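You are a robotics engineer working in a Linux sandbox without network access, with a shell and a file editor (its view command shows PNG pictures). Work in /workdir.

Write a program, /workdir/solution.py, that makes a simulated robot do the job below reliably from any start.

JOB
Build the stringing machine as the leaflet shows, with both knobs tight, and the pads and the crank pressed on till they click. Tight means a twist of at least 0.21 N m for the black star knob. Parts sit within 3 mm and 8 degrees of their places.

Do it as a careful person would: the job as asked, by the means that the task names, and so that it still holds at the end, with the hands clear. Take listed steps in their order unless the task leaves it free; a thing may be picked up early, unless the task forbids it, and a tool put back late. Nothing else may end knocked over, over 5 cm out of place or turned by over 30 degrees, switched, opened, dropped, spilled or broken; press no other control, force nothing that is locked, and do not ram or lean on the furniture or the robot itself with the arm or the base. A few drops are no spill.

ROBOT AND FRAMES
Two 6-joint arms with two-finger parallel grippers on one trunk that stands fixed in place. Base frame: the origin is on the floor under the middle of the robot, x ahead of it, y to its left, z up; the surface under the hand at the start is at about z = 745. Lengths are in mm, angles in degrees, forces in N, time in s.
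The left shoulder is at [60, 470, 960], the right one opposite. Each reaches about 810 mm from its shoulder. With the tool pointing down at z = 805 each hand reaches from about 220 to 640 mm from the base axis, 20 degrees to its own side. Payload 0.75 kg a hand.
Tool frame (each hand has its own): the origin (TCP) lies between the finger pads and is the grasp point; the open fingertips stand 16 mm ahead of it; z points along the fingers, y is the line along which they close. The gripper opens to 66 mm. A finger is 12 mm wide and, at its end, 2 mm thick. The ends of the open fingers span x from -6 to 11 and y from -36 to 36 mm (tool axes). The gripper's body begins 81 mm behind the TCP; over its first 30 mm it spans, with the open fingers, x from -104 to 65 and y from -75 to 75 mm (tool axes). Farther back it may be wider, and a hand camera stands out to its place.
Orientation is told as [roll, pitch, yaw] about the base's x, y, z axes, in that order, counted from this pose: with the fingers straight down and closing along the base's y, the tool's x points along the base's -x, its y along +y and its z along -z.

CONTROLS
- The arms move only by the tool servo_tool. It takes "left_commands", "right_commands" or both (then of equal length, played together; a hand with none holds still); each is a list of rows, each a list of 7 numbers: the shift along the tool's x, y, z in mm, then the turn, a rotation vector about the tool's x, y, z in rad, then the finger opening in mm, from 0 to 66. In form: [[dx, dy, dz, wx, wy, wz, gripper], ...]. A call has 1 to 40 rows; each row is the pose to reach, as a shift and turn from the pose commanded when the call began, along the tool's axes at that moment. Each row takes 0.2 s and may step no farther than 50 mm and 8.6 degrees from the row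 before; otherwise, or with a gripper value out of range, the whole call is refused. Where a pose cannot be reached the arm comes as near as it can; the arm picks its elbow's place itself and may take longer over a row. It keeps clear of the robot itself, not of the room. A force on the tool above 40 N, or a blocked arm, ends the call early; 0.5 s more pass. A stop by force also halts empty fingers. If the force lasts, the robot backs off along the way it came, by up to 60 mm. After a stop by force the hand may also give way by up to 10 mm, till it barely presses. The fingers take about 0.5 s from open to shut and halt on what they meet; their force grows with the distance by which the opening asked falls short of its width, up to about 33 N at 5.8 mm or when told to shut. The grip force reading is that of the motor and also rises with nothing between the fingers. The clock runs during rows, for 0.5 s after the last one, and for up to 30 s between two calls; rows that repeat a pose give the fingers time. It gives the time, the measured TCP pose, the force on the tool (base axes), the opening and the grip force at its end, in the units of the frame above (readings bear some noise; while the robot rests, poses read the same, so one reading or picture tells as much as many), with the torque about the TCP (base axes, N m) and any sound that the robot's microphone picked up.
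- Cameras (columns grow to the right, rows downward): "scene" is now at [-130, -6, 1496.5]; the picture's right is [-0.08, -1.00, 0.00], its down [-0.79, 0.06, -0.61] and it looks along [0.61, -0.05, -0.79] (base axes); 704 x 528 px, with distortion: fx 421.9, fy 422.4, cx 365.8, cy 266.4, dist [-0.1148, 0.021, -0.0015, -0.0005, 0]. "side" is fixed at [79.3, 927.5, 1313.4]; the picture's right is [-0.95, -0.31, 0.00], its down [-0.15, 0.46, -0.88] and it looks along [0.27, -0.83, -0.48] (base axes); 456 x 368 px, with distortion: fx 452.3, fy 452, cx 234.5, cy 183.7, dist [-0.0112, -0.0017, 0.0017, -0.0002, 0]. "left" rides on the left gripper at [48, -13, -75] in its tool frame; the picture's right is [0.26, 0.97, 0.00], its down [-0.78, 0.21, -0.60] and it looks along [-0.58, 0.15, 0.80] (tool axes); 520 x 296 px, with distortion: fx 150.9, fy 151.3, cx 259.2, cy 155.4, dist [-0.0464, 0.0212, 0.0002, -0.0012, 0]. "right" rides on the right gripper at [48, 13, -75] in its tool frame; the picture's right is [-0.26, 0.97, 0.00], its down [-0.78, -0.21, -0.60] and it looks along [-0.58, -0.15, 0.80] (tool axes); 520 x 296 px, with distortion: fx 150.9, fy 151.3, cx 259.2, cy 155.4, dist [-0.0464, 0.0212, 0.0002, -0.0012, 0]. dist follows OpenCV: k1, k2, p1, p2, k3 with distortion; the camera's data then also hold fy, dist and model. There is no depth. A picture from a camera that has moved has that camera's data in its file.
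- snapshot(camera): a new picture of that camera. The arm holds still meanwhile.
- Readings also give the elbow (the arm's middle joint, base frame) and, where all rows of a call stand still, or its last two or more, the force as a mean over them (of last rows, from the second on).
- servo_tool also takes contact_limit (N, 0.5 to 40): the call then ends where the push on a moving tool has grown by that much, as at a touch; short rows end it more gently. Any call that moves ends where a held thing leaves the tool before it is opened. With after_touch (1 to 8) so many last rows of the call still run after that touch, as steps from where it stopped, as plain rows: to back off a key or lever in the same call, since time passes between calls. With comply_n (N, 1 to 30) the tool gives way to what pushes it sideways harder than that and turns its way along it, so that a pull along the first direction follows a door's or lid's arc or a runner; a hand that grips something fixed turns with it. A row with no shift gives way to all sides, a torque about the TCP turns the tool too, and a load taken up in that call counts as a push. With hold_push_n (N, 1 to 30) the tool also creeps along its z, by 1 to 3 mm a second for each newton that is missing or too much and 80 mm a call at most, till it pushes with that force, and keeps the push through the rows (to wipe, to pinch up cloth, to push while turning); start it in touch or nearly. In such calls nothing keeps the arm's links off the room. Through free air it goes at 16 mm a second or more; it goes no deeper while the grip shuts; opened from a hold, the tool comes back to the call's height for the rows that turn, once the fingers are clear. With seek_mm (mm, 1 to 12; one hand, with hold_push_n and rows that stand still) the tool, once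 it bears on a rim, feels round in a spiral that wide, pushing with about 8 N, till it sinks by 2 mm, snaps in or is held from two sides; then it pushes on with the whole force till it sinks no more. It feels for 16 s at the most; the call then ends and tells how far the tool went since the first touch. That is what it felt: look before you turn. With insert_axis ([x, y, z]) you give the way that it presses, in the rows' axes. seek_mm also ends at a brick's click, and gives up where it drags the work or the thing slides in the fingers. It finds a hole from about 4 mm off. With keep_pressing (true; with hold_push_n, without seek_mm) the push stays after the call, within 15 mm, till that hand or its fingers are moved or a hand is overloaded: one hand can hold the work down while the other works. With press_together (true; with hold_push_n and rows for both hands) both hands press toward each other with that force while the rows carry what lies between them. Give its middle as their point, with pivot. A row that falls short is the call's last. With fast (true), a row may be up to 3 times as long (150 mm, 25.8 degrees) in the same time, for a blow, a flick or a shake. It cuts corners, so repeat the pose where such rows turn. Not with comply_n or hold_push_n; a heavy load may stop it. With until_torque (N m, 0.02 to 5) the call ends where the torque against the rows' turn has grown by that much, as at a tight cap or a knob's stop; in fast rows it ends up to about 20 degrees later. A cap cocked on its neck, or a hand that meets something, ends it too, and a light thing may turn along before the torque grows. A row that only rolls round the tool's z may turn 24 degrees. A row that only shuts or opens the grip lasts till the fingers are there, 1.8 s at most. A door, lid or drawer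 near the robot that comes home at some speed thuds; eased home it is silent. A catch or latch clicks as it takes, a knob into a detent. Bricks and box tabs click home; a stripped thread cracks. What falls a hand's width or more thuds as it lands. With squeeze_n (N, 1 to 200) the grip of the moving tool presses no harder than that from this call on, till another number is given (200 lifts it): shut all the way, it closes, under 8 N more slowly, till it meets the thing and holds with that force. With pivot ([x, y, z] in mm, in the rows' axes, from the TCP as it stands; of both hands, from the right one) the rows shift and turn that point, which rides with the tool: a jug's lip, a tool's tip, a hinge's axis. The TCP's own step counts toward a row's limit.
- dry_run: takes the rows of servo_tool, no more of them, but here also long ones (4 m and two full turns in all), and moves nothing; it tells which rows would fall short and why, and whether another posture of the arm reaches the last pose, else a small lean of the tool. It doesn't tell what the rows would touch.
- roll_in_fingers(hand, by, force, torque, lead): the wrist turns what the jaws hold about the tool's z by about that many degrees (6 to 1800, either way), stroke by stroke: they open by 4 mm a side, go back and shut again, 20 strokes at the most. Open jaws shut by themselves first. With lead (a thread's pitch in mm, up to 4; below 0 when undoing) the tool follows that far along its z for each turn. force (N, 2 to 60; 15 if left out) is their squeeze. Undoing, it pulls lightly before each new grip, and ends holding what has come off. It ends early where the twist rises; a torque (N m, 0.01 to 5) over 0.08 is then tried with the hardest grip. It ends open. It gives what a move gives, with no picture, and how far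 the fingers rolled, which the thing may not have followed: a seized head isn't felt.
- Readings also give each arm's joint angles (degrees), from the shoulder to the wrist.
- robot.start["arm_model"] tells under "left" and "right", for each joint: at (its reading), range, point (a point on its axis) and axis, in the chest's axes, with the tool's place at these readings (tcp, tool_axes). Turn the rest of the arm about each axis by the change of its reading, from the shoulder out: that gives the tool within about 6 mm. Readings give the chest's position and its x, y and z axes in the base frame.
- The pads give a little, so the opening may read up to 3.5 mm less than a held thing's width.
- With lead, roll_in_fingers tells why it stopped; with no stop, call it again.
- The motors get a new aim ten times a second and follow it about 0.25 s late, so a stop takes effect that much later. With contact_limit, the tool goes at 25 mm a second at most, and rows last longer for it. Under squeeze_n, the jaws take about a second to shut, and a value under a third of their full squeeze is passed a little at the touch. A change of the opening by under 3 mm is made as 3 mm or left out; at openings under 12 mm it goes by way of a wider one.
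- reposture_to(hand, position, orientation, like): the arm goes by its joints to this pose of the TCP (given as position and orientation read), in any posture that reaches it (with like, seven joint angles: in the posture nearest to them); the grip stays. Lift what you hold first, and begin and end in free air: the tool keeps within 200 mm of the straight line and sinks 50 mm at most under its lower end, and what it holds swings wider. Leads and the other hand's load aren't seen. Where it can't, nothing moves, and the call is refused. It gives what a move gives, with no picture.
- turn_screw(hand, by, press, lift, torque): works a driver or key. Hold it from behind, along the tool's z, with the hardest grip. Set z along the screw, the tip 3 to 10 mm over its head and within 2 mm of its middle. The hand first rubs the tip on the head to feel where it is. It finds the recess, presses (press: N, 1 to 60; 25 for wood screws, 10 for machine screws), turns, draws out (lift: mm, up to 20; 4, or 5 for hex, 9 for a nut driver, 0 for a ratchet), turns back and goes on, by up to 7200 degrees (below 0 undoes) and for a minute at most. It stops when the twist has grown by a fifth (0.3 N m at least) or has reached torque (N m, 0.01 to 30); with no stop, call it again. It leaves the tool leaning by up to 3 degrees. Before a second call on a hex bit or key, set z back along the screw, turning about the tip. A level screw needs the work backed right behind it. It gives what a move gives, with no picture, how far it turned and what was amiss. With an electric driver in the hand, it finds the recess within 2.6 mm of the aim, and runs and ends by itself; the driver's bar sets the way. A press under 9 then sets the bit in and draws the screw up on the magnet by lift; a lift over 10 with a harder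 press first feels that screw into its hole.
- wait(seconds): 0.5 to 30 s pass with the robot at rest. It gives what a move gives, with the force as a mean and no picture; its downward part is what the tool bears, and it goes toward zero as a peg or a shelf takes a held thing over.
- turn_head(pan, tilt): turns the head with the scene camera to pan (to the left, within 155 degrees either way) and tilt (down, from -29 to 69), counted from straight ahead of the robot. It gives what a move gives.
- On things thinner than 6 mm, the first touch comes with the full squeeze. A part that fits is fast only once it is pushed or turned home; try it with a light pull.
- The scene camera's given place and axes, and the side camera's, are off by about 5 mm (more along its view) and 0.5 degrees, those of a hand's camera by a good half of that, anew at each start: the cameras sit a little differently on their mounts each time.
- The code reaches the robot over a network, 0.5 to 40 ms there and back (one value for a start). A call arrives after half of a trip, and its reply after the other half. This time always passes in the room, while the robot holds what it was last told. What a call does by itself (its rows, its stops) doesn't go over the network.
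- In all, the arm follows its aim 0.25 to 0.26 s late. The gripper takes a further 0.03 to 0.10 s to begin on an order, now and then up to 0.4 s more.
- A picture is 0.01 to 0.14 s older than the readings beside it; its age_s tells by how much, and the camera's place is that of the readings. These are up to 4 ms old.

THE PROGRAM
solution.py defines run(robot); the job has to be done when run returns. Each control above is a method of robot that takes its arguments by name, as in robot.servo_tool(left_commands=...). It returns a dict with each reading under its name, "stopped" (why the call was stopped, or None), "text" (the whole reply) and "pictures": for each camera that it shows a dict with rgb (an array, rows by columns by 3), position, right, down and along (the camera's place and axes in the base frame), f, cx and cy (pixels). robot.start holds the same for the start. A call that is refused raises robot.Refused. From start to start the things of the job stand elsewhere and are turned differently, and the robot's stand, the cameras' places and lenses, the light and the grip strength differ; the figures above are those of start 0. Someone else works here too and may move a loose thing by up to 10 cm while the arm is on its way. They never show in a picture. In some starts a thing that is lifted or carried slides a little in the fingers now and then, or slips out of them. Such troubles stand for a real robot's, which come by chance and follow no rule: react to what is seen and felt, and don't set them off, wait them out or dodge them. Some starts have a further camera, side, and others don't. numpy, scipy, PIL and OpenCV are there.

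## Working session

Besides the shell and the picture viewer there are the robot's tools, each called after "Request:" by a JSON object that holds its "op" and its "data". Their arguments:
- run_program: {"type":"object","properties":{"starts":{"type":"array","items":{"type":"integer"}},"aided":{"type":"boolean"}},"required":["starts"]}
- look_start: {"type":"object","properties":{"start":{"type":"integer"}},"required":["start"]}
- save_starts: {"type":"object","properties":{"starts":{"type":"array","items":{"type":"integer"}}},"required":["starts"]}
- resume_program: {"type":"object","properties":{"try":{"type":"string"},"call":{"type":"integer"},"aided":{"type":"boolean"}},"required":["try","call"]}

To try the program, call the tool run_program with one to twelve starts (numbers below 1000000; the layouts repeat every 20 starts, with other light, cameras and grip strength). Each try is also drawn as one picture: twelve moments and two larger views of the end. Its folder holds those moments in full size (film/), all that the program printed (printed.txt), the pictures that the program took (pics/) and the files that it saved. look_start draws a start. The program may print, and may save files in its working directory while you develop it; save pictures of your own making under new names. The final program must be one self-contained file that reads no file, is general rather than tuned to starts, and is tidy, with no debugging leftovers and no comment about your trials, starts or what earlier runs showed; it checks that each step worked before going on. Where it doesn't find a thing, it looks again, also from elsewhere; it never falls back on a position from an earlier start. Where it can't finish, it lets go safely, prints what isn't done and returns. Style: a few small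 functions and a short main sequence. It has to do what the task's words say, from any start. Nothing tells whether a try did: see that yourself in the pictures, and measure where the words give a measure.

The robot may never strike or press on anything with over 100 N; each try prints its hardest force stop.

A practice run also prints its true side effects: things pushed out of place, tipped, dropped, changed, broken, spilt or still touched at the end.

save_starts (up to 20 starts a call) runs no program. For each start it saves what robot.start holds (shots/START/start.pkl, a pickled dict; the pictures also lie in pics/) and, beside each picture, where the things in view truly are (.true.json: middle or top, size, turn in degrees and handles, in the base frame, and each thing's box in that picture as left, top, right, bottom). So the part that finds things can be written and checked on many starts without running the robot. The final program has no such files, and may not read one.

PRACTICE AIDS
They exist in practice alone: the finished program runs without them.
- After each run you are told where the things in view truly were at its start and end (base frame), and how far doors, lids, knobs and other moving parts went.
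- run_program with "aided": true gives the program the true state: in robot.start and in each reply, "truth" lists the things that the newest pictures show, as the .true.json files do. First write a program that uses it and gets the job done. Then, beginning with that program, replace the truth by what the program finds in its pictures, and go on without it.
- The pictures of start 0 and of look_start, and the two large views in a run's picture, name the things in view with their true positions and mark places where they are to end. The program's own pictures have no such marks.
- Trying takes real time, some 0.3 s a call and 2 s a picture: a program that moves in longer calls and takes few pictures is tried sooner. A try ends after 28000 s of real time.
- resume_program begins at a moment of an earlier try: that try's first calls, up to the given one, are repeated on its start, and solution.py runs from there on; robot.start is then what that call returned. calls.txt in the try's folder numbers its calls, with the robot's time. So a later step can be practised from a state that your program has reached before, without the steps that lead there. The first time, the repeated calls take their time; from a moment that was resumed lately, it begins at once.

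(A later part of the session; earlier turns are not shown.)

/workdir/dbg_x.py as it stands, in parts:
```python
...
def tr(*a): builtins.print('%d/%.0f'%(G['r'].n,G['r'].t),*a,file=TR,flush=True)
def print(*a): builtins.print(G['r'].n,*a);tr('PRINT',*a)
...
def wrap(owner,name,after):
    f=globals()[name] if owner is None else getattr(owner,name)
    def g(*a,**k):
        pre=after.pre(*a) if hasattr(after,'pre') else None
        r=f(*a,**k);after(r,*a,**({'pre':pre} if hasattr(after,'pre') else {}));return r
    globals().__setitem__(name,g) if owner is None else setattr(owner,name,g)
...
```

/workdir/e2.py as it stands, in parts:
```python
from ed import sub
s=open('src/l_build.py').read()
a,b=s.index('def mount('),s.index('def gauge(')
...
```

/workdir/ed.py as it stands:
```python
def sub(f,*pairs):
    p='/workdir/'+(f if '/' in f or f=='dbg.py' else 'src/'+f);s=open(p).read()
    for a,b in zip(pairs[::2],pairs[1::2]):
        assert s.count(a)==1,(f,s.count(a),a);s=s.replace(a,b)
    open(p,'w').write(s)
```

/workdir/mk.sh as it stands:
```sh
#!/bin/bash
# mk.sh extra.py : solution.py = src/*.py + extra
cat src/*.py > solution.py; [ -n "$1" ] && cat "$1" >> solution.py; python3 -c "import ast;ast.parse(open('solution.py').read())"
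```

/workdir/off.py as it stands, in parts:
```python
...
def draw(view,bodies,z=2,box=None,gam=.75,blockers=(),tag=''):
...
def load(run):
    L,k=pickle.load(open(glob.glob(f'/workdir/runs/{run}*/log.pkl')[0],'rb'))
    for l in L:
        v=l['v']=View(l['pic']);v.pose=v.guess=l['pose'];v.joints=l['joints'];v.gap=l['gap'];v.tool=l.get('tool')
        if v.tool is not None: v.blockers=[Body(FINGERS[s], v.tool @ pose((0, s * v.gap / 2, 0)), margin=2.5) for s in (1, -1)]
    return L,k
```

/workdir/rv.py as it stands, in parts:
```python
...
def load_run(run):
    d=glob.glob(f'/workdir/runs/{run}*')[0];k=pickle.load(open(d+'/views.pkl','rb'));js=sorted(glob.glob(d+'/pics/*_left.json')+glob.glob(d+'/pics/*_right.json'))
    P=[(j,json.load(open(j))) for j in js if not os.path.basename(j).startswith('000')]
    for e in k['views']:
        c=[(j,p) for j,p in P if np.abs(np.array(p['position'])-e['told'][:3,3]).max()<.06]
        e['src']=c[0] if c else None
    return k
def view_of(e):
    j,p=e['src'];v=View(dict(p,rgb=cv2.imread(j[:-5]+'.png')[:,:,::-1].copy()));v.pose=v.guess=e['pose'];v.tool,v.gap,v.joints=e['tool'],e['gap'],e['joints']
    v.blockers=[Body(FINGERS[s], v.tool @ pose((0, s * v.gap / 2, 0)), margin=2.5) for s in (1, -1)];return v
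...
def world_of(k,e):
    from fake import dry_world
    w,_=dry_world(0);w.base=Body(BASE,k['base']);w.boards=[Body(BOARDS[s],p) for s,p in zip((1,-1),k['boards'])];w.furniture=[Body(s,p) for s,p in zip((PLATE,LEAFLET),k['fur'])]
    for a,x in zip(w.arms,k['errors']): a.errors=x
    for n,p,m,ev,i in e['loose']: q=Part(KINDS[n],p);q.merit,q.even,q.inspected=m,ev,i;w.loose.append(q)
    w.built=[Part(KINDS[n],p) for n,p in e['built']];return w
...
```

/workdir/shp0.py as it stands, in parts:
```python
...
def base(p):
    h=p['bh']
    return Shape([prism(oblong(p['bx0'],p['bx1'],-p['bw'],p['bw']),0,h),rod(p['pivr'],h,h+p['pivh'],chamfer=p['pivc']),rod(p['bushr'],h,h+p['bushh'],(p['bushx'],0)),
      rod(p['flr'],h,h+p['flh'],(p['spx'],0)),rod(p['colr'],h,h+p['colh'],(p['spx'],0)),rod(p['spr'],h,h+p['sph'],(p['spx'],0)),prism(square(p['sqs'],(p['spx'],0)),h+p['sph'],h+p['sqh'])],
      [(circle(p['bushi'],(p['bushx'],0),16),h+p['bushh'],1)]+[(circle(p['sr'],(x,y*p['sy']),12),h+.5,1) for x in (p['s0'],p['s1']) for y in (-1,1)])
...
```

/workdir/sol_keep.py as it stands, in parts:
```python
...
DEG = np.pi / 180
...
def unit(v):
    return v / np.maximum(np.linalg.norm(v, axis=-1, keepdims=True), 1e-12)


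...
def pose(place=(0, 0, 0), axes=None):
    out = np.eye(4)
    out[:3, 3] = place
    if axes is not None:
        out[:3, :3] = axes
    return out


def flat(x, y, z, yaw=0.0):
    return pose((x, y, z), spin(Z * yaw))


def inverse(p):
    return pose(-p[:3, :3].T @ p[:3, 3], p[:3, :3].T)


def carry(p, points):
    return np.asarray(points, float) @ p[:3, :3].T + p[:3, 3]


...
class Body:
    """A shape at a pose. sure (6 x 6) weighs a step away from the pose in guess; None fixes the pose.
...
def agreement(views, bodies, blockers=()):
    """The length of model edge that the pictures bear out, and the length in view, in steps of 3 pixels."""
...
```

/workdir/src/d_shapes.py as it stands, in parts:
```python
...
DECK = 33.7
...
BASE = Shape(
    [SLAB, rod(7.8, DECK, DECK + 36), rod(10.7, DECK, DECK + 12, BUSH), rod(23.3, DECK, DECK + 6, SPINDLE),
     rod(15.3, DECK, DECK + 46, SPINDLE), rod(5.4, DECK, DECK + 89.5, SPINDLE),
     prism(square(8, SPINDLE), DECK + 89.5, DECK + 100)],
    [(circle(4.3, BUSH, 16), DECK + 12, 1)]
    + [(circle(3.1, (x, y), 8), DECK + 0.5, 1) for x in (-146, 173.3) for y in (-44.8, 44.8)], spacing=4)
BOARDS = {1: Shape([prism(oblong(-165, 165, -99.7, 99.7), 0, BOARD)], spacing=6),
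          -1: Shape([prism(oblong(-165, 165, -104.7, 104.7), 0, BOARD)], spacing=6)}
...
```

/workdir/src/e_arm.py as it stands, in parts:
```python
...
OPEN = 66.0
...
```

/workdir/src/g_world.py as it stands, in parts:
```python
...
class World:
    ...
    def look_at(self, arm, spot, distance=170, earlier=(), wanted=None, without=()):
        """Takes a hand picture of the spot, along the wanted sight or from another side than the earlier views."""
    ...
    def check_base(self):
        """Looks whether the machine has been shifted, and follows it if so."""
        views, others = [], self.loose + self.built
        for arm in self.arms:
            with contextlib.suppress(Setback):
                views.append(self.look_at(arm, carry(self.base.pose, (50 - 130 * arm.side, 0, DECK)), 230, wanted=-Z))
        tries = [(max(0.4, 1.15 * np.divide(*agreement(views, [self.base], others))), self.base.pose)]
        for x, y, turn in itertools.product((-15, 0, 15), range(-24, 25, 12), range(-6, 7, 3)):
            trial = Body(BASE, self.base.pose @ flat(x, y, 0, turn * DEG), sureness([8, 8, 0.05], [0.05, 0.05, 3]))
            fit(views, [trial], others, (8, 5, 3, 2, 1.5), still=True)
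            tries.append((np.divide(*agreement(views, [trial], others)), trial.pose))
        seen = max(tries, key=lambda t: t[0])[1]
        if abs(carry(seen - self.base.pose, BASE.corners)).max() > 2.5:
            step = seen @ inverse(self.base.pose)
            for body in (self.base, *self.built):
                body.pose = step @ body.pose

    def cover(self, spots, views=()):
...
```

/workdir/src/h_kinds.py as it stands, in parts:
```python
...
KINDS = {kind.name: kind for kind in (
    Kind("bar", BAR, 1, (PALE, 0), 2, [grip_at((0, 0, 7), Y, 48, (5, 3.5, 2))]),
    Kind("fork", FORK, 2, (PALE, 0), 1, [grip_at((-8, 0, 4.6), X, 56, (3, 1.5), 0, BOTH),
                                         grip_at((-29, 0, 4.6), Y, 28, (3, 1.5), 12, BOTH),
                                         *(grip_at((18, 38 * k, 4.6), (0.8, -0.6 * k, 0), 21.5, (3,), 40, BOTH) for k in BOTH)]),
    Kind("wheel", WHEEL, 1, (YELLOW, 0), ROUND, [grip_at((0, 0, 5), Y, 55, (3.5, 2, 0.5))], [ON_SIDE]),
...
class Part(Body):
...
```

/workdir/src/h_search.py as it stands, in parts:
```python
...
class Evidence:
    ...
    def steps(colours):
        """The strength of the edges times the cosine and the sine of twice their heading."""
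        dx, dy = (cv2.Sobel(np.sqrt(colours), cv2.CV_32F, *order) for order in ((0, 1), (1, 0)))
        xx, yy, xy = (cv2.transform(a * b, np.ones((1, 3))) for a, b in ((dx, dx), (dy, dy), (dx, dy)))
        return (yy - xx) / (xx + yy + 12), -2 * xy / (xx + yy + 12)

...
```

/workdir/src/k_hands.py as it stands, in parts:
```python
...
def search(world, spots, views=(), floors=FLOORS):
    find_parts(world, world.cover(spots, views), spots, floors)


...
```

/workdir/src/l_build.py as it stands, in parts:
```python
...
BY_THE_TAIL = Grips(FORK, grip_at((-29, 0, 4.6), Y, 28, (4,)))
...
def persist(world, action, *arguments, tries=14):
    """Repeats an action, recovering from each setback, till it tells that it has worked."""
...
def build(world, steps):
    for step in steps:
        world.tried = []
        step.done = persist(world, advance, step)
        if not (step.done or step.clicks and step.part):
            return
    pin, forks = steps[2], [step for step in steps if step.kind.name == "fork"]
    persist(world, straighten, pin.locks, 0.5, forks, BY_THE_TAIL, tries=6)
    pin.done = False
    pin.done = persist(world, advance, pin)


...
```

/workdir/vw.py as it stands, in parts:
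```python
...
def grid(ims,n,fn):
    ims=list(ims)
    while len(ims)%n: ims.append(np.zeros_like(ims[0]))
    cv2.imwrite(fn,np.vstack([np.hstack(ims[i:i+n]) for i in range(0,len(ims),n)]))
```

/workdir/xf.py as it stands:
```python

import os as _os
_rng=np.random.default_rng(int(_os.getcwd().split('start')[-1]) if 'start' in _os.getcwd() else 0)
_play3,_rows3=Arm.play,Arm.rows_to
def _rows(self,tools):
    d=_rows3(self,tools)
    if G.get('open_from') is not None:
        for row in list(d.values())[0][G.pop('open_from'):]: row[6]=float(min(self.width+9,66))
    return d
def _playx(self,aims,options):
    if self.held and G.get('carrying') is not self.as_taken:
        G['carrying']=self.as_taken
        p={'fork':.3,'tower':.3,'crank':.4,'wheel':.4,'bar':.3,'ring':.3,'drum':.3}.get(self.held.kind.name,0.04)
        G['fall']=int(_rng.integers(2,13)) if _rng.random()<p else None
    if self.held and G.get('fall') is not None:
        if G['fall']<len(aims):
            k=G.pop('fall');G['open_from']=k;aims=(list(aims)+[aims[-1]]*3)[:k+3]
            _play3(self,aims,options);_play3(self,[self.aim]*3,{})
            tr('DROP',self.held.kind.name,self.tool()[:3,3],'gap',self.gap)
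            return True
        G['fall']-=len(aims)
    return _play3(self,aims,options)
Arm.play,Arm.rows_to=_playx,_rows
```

```bash
cd /workdir && cat rv.py; cat t26.py | head -30; python3 - <<'EOF'
import pickle,numpy as np
k=pickle.load(open('/workdir/runs/055_start124/views.pkl','rb'))
print([(v['n'],v['hand'][0]) for v in k['views'] if 1220<v['n']<1500])
EOF
grep -n "PRINT" runs/055_start124/trace.txt
```

```text
from off import *
import json,sys
def load_run(run):
    d=glob.glob(f'/workdir/runs/{run}*')[0];k=pickle.load(open(d+'/views.pkl','rb'));js=sorted(glob.glob(d+'/pics/*_left.json')+glob.glob(d+'/pics/*_right.json'))
    P=[(j,json.load(open(j))) for j in js if not os.path.basename(j).startswith('000')]
    for e in k['views']:
        c=[(j,p) for j,p in P if np.abs(np.array(p['position'])-e['told'][:3,3]).max()<.06]
        e['src']=c[0] if c else None
    return k
def view_of(e):
    j,p=e['src'];v=View(dict(p,rgb=cv2.imread(j[:-5]+'.png')[:,:,::-1].copy()));v.pose=v.guess=e['pose'];v.tool,v.gap,v.joints=e['tool'],e['gap'],e['joints']
    v.blockers=[Body(FINGERS[s], v.tool @ pose((0, s * v.gap / 2, 0)), margin=2.5) for s in (1, -1)];return v
def bodies_of(k,e):
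    B=[Body(BASE,k['base'])]+[Body(KINDS[p[0]].shape,p[1]) for p in e['loose']+e['built']];h=e['held'][e['hand']=='right']
    if h: B.append(Body(KINDS[h[0]].shape,e['pose']@inverse(nudged(camera_mount(1 if e['hand']=='left' else -1),k['errors'][e['hand']=='right'][12:]))@h[1]))
    return B
def world_of(k,e):
    from fake import dry_world
    w,_=dry_world(0);w.base=Body(BASE,k['base']);w.boards=[Body(BOARDS[s],p) for s,p in zip((1,-1),k['boards'])];w.furniture=[Body(s,p) for s,p in zip((PLATE,LEAFLET),k['fur'])]
    for a,x in zip(w.arms,k['errors']): a.errors=x
    for n,p,m,ev,i in e['loose']: q=Part(KINDS[n],p);q.merit,q.even,q.inspected=m,ev,i;w.loose.append(q)
    w.built=[Part(KINDS[n],p) for n,p in e['built']];return w
if __name__=='__main__':
    k=load_run(sys.argv[1]);lo,hi=int(sys.argv[2]),int(sys.argv[3]);z=float(sys.argv[4]) if len(sys.argv)>4 else 1
    E=[e for e in k['views'] if lo<=e['n']<=hi and e['src']];box=(130,20,390,280) if z>1 else None
    grid([draw(view_of(e),bodies_of(k,e) if len(sys.argv)<6 else [],int(z),box,tag='%d %s'%(e['n'],e['hand'])) for e in E],min(len(E),3),'v/rv.png')
# replay a search offline on logged views
from rv import *
import time
k=load_run(sys.argv[1]);lo,hi=int(sys.argv[2]),int(sys.argv[3])
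E=[e for e in k['views'] if lo<=e['n']<=hi and e['src']]
w=world_of(k,E[0]);views=[view_of(e) for e in E];spots=table_spots(w,True);c=np.array(eval(sys.argv[4]))
spots=spots[np.linalg.norm(spots[:,:2]-c,axis=1)<float(sys.argv[5])]
n=len(w.loose);t=time.time();print(w.missing()[0].name,len(views));find_parts(w,views,spots,FLOORS)
print(time.time()-t,[(p.kind.name,p.middle().round(),p.pose[:3,2].round(2),round(p.merit,2),p.even) for p in w.loose[n:]])
from t10 import lean
for p in w.loose[n:]:
    st=[s for s in leaflet() if s.kind is p.kind and s.on is None]
    if st:
        st=st[0];print(w.base.pose[:3,3]);goal=Station(w,p,st.seat(w),st.entries[0]+22,False);cost,legs=next_leg(w,p,goal)
        print(cost,[('LR'[a],lean(f.tools[f.choice(a,g)[1:]]),lean(t.tools[t.choice(a,g)[1:]]),t is goal) for f,t,a,g in legs])
[(1230, 'l'), (1234, 'r'), (1236, 'r'), (1238, 'r'), (1240, 'r'), (1242, 'r'), (1244, 'r'), (1246, 'r'), (1248, 'r'), (1259, 'l'), (1263, 'r'), (1265, 'r'), (1267, 'r'), (1269, 'r'), (1271, 'r'), (1273, 'r'), (1275, 'r'), (1277, 'r'), (1284, 'r'), (1294, 'r'), (1296, 'r'), (1298, 'r'), (1310, 'l'), (1314, 'r'), (1316, 'r'), (1318, 'r'), (1320, 'r'), (1322, 'r'), (1324, 'r'), (1326, 'r'), (1332, 'r'), (1344, 'r'), (1354, 'r'), (1356, 'r'), (1358, 'r'), (1360, 'r'), (1363, 'r'), (1365, 'r'), (1377, 'l'), (1381, 'r'), (1383, 'r'), (1385, 'r'), (1387, 'r'), (1389, 'r'), (1391, 'r'), (1393, 'r'), (1395, 'r'), (1397, 'r'), (1400, 'r'), (1412, 'l'), (1416, 'r'), (1418, 'r'), (1420, 'r'), (1422, 'r'), (1424, 'r'), (1426, 'r'), (1428, 'r'), (1430, 'r'), (1432, 'r'), (1437, 'r'), (1445, 'r'), (1453, 'r'), (1455, 'r'), (1457, 'r'), (1460, 'r'), (1471, 'l'), (1475, 'r'), (1477, 'r'), (1479, 'r'), (1481, 'r'), (1483, 'r'), (1485, 'r'), (1487, 'r'), (1489, 'r'), (1496, 'r')]
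47:328/940 PRINT trying again: the fork slipped out of the left hand
65:452/1268 PRINT trying again: the fork slipped out of the right hand
154:1225/3155 PRINT trying again: the wheel slipped out of the right hand
159:1254/3234 PRINT trying again: the wheel slipped out of the right hand
169:1306/3364 PRINT trying again: the drum slipped out of the right hand
180:1373/3522 PRINT trying again: the crank slipped out of the right hand
185:1407/3622 PRINT trying again: the crank slipped out of the right hand
194:1466/3776 PRINT trying again: the crank slipped out of the right hand
228:1727/4334 PRINT the stringing machine is built
```

```bash
cd /workdir && cat > t40.py <<'EOF'
from rv import *
k=load_run('055_start124');base0=pickle.load(open('runs/055_start124/state_71.pkl','rb'))['base']
E=[e for e in k['views'] if e['n'] in (1230,1234,1377,1381,1471,1475)]
e0=E[0];ims=[]
for e in E:
    B=[Body(BASE,base0)]+[Body(BOARDS[s],p) for s,p in zip((1,-1),k['boards'])]+[Body(KINDS[p[0]].shape,p[1]) for p in e0['built']]
    ims.append(draw(view_of(e),B,2,(60,0,460,296),tag='%d'%e['n']))
grid(ims,2,'v/rv.png')
EOF
python3 t40.py
```

```text
(no output)
```

View /workdir/v/rv.png

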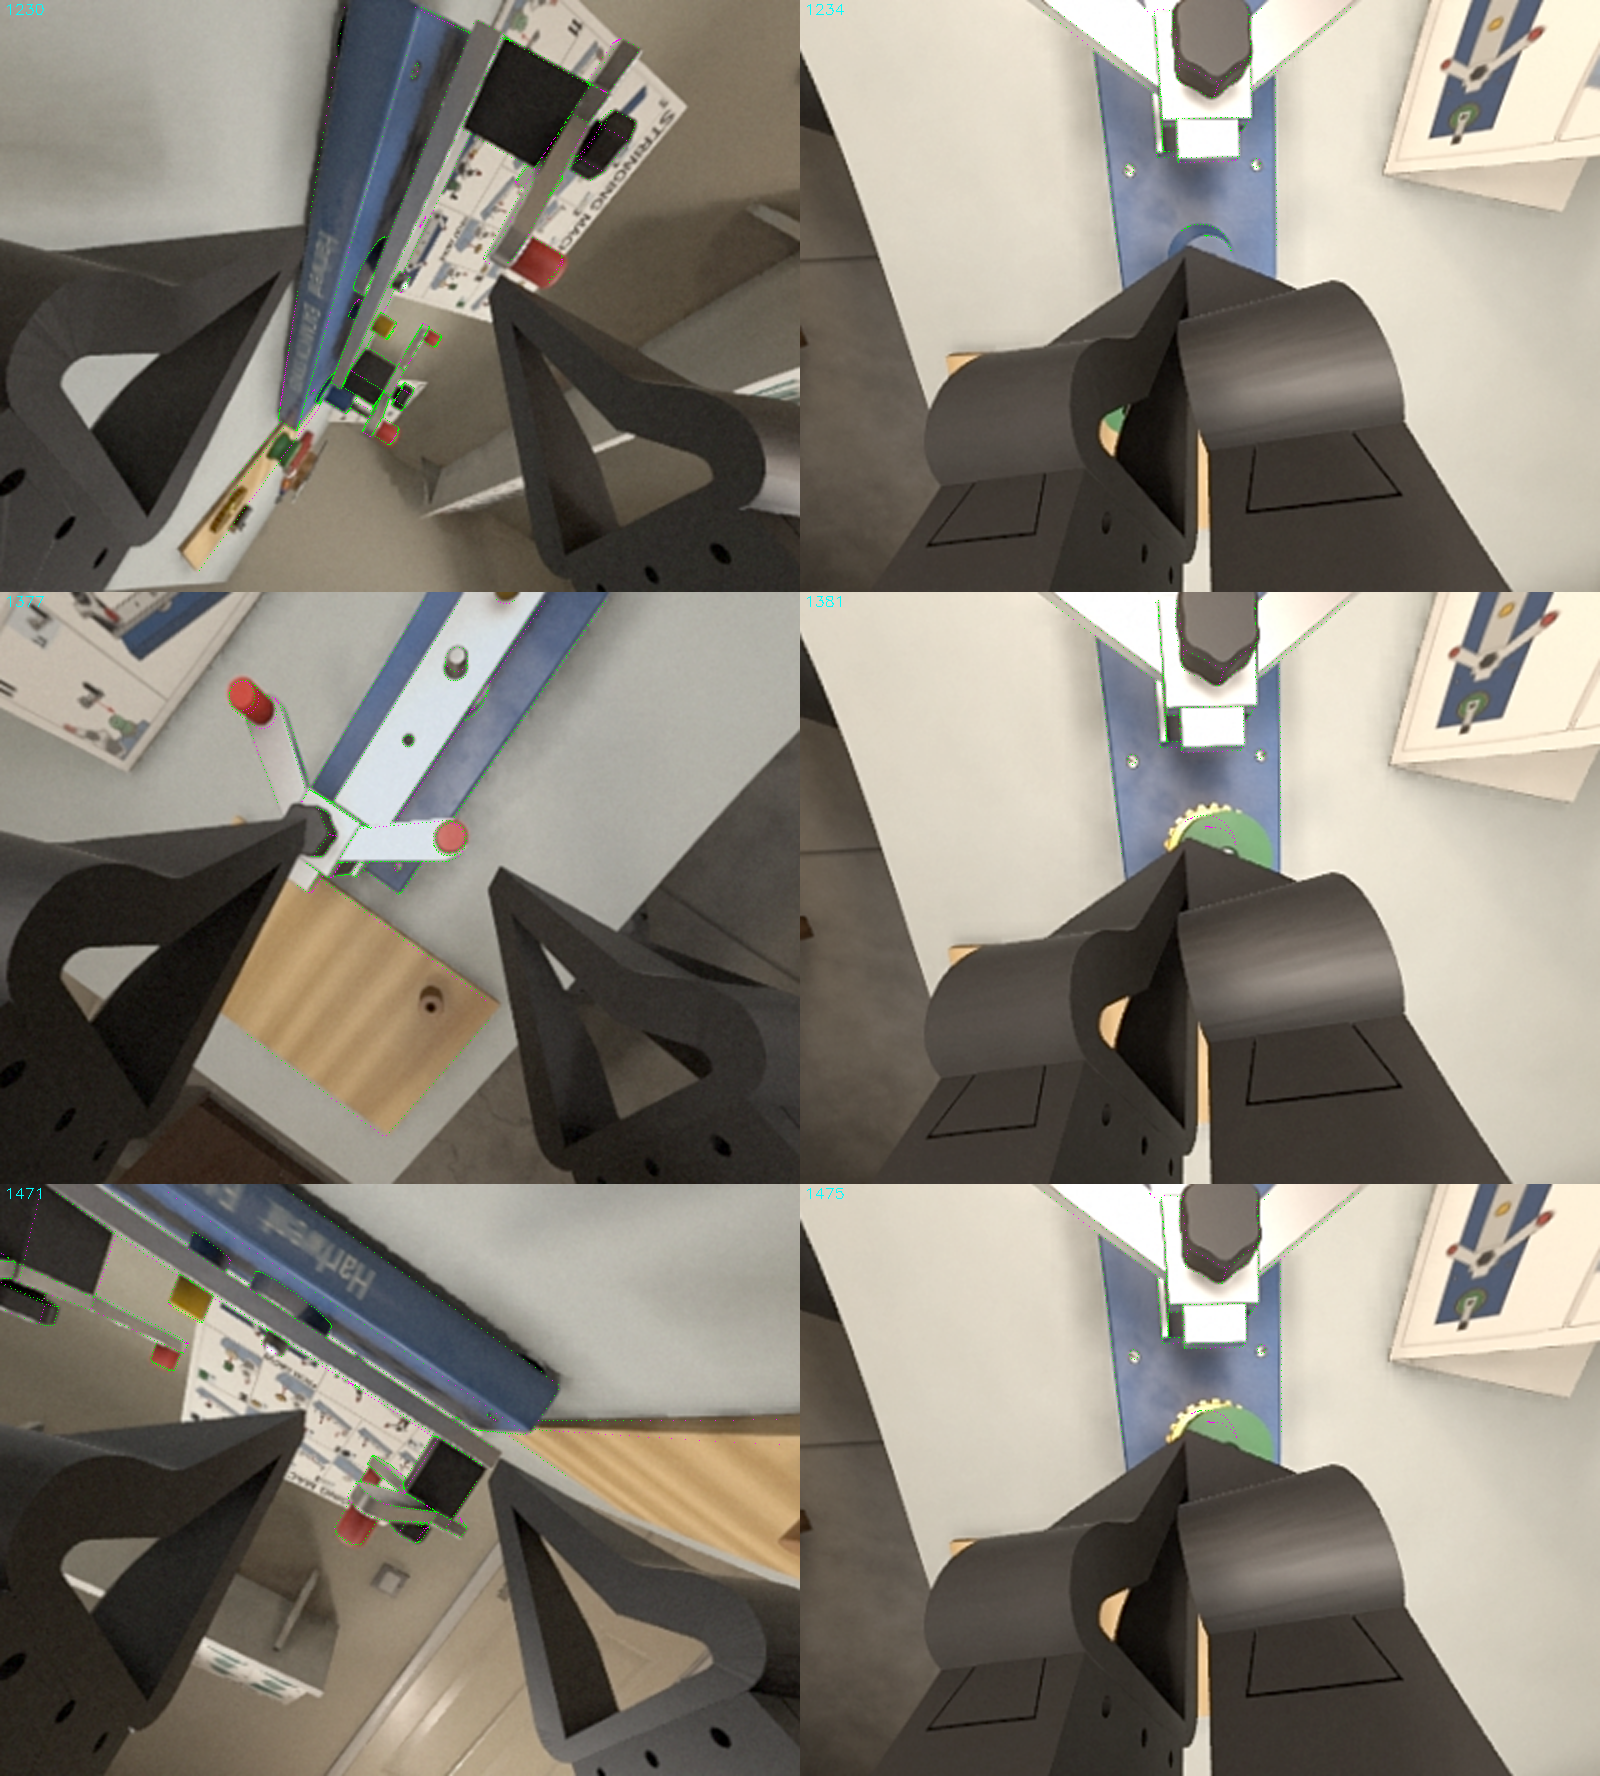

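```bash
cd /workdir && python3 - <<'EOF'
from ed import sub
sub('src/g_world.py','''        views, others = [], self.loose + self.built
        for arm in self.arms:
            with contextlib.suppress(Setback):
                views.append(self.look_at(arm, carry(self.base.pose, (50 - 130 * arm.side, 0, DECK)), 230, wanted=-Z))
        tries = [(max(0.4, 1.15 * np.divide(*agreement(views, [self.base], others))), self.base.pose)]
''','''        views, tries, others, machine = [], [], self.loose + self.built, [self.base, *self.built]
        for arm in self.arms:
            arm.opening = OPEN
            with contextlib.suppress(Setback):
                views.append(self.look_at(arm, carry(self.base.pose, (50 - 130 * arm.side, 0, DECK + 10)), 230, wanted=-Z))
''','''        seen = max(tries, key=lambda t: t[0])[1]
        if abs(carry(seen - self.base.pose, BASE.corners)).max() > 2.5:
            step = seen @ inverse(self.base.pose)
            for body in (self.base, *self.built):
                body.pose = step @ body.pose
''','''        step = max(tries, key=lambda t: t[0])[1] @ inverse(self.base.pose)
        moved = [Body(body.shape, step @ body.pose) for body in machine]
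        before, after = (np.divide(*agreement(views, bodies, self.loose)) for bodies in (machine, moved))
        if after > max(0.4, 1.15 * before) and abs(carry(moved[0].pose - self.base.pose, BASE.corners)).max() > 2.5:
            for body in machine:
                body.pose = step @ body.pose
''')
sub('src/l_build.py','''    pin, forks = steps[2], [step for step in steps if step.kind.name == "fork"]
    persist(world, straighten, pin.locks, 0.5, forks, BY_THE_TAIL, tries=6)
''','''    bar, pin, forks = steps[1], steps[2], [step for step in steps if step.kind.name == "fork"]
    if not persist(world, straighten, bar, 0.5, forks, BY_THE_TAIL, tries=6):
        bar.done = persist(world, straighten, bar, 0.9, forks, BY_THE_TAIL, tries=3)
''')
EOF
grep -E -A8 "===== knob" runs/055_start125/trace.txt | head -0; grep -E "gauge knob|tighten|stop [0-9]+ \(" runs/055_start125/trace.txt | cut -c1-150
cat > t41.py <<'EOF'
# replay check_base on logged views, also with the belief displaced
from rv import *
import re,time
rng=np.random.default_rng(0)
for run in sys.argv[1:]:
    k=load_run(run);d=glob.glob(f'runs/{run}*')[0]
    st=sorted(glob.glob(d+'/state_*.pkl'),key=lambda f:int(f.split('_')[-1][:-4]));k['base']=pickle.load(open(st[0],'rb'))['base']
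    for l in open(d+'/trace.txt'):
        if 'trying again' not in l: continue
        n=int(l.split('/')[0]);E=[e for e in k['views'] if e['n']>n and e['src']][:2]
        if [e['hand'] for e in E]!=['left','right']: continue
        out=[]
        for off in (np.eye(4),flat(*rng.uniform(-12,12,2),0,rng.uniform(-4,4)*DEG)):
            w=world_of(k,E[0])
            if w.built:
                ring=w.built[0].pose
                if run=='055_start124' and n>1240: w.built=[Part(KINDS[a],p) for a,p in next(e for e in k['views'] if e['n']==1230)['built']]
            step=w.base.pose@off@inverse(w.base.pose)
            for b in (w.base,*w.built): b.pose=step@b.pose
            V=[view_of(e) for e in E];w.look_at=lambda *a,**kw:V.pop(0);t=time.time()
            w.check_base();out.append('%.1f'%abs(carry(w.base.pose-k['base'],BASE.corners)).max())
        print(run,n,len(w.built),out,'%.0fs'%(time.time()-t),flush=True)
EOF
(python3 t41.py 055_start124 > o1.txt 2>&1 &  python3 t41.py 055_start122 > o2.txt 2>&1; wait); cat o1.txt o2.txt
```

```text
239/722    > the left : [1.6, 0.6, -53.0] stop 3 (left hand): sank; 
394/1111 gauge knob 7.4 [-0.5 -0.5  7.4  0.   0.   0.4] m 0.50 T[-2.9  0.9  0.6] y-32 t0
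463/1382    > stop 3 (left hand): the torque grew by the amount asked; 
476/1396  tighten False h 0.0 M 0.23 gap 30.7 angle 31
482/1404    > stop 3 (left hand): the torque grew by the amount asked; 
487/1410  tighten True h 0.0 M 0.85 gap 26.9 angle 8
498/1434 gauge knob -0.4 [-0.5 -0.2 -0.   0.  -0.  26. ] m 0.55 T[-3.1 -0.1  1.1] y-67 t0
546/1560 gauge knob 7.5 [ 0.  -0.6  7.5  0.  -0.  -0.6] m 0.62 T[-3.4 -0.1  0.5] y89 t0
622/1844    > stop 3 (right hand): the torque grew by the amount asked; 
630/1853  tighten True h 0.0 M 0.74 gap 26.9 angle 17
642/1878 gauge knob -0.4 [ 0.3 -0.1 -0.   0.   0.  34.7] m 0.66 T[-4.1  1.6  1.1] y63 t0
055_start124 328 5 ['0.0', '1.2'] 5s
055_start124 452 6 ['0.0', '5.5'] 7s
055_start124 1225 13 ['0.0', '2.5'] 6s
055_start124 1254 13 ['0.0', '4.6'] 6s
055_start124 1306 13 ['0.0', '0.5'] 5s
055_start124 1373 13 ['0.0', '1.1'] 5s
055_start124 1407 13 ['0.0', '0.8'] 5s
055_start124 1466 13 ['0.0', '10.5'] 5s
055_start122 101 1 ['0.0', '1.3'] 5s
055_start122 132 1 ['0.0', '1.3'] 5s
055_start122 400 5 ['0.0', '1.3'] 6s
```

```bash
cd /workdir && python3 - <<'EOF'
import pickle,numpy as np,glob,re
np.set_printoptions(precision=2,suppress=True,linewidth=200)
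k=pickle.load(open('runs/055_start125/views.pkl','rb'))
for c in k['calls']:
    if 455<=c[0]<=488 and c[1]==1 and c[2]: print(c[0],c[7],np.degrees(c[6][[3,5]]))
R=[]
for r in sorted(glob.glob('runs/055_*')):
    ys=[];M=[]
    for l in open(r+'/trace.txt'):
        if '=====' in l:
            if len(ys)>=2 and M: R.append(((ys[0]-ys[-1])%360,M))
            ys=[];M=[]
        m=re.search(r'gauge knob .* y(-?\d+) t',l)
        if m: ys.append(int(m[1]))
        m=re.search(r'tighten \w+ h (\S+) M (\S+) gap (\S+)',l)
        if m: M.append(float(m[2]))
print(R)
EOF
```

```text
455 [ 7.1  -5.7  -2.2   0.02 -0.07  0.09] [  -1.85 -132.43]
456 [-2.    1.9   0.1  -0.14  0.   -0.11] [-1.93 47.26]
457 [-11.7   11.1    0.6    0.06  -0.26  -0.07] [-1.86 47.51]
458 [ 10.3  -11.3    0.     0.33   0.2    0.2 ] [  -2.07 -131.98]
459 [-3.3   3.3  -3.9  -0.03 -0.13  0.07] [  -1.92 -132.65]
460 [-3.3   3.7   0.6   0.    0.05 -0.11] [-1.79 47.09]
461 [ 0.4   1.1   3.5   0.05 -0.04 -0.11] [-1.86 47.31]
462 [ 1.8   0.    3.6  -0.12  0.07 -0.07] [-1.86 47.23]
464 [-12.    12.3   -2.5   -0.18  -0.12  -0.31] [-1.74 32.63]
465 [ 3.   -4.7   0.5   0.38 -0.02  0.27] [-1.87 32.19]
466 [-8.8   8.5  -2.2  -0.13 -0.14  0.41] [-1.87 31.48]
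467 [-7.4   7.   -2.8   0.08 -0.08  0.48] [-1.9  29.88]
468 [-0.5   0.5  -1.2   0.2   0.02  0.53] [-1.9  28.38]
469 [-0.7   0.1  -0.5   0.04  0.02  0.52] [-1.9  26.78]
470 [-2.2   2.2   0.2  -0.04 -0.07  0.51] [-1.85 25.65]
471 [-0.7   1.2  -0.6  -0.01 -0.06  0.49] [-1.9  24.18]
472 [-9.7   8.6  -3.    0.02 -0.13  0.47] [-1.86 22.67]
473 [ 8.6  -9.    5.1  -0.02  0.21  0.37] [-1.78 20.62]
474 [ 2.7  -3.6   1.4  -0.13  0.11  0.47] [-1.92 19.76]
475 [ 3.7  -4.3   2.3   0.3   0.08  0.41] [-1.76 17.89]
476 [ 3.2  -2.5   4.1  -0.11  0.19  0.23] [-1.83 16.07]
477 [ 4.9  -4.7   0.3   0.06  0.1   0.1 ] [-1.92 15.93]
479 [ 14.6  -13.7   -0.6    0.09   0.01  -0.11] [-1.86 47.27]
480 [-2.    1.5   2.6  -0.02 -0.11 -0.09] [-2.08 47.49]
481 [ 4.3  -3.8   4.6   0.    0.09  0.14] [-2.01 47.78]
483 [ 2.6  -2.7   1.5   0.02 -0.1  -0.27] [-1.93 43.23]
484 [-8.1   7.1  -3.1   0.07 -0.12  0.46] [-1.93 43.71]
485 [-11.5   10.1   -3.1    0.05  -0.12   0.74] [-1.93 42.69]
486 [-5.8   5.6  -1.5   0.1   0.02  0.77] [-1.92 41.17]
487 [-4.7   4.8  -1.6   0.05 -0.02  0.85] [-1.92 39.76]
488 [-7.8   7.1  -0.7  -0.09 -0.08  0.1 ] [-1.95 38.67]
[(29, [0.67]), (27, [0.65]), (26, [0.65]), (31, [0.7]), (26, [0.68]), (26, [0.64]), (31, [0.69]), (29, [0.65]), (31, [0.72]), (33, [0.65]), (35, [0.78]), (27, [0.72]), (35, [0.23, 0.85]), (26, [0.74]), (28, [0.65]), (27, [0.67]), (31, [0.68]), (32, [0.65]), (23, [0.63]), (26, [0.64])]
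```

```bash
cd /workdir && cat >> dbg.py <<'EOF'
def _cb(r,w,pre): tr('check_base moved %.1f'%abs(carry(w.base.pose-pre,BASE.corners)).max(),[int(np.degrees(np.arccos(-unit(w.base.pose[:3,3]-e[2].v.pose[:3,3])[2]))) for e in VIEWS[-2:] if e[2].v is not None])
_cb.pre=lambda w:w.base.pose.copy()
wrap(_World,'check_base',_cb)
EOF
cat dbg.py xf.py > dbg_x.py; ./mk.sh dbg_x.py; python3 -c "import solution"
```

```text
(no output)
```

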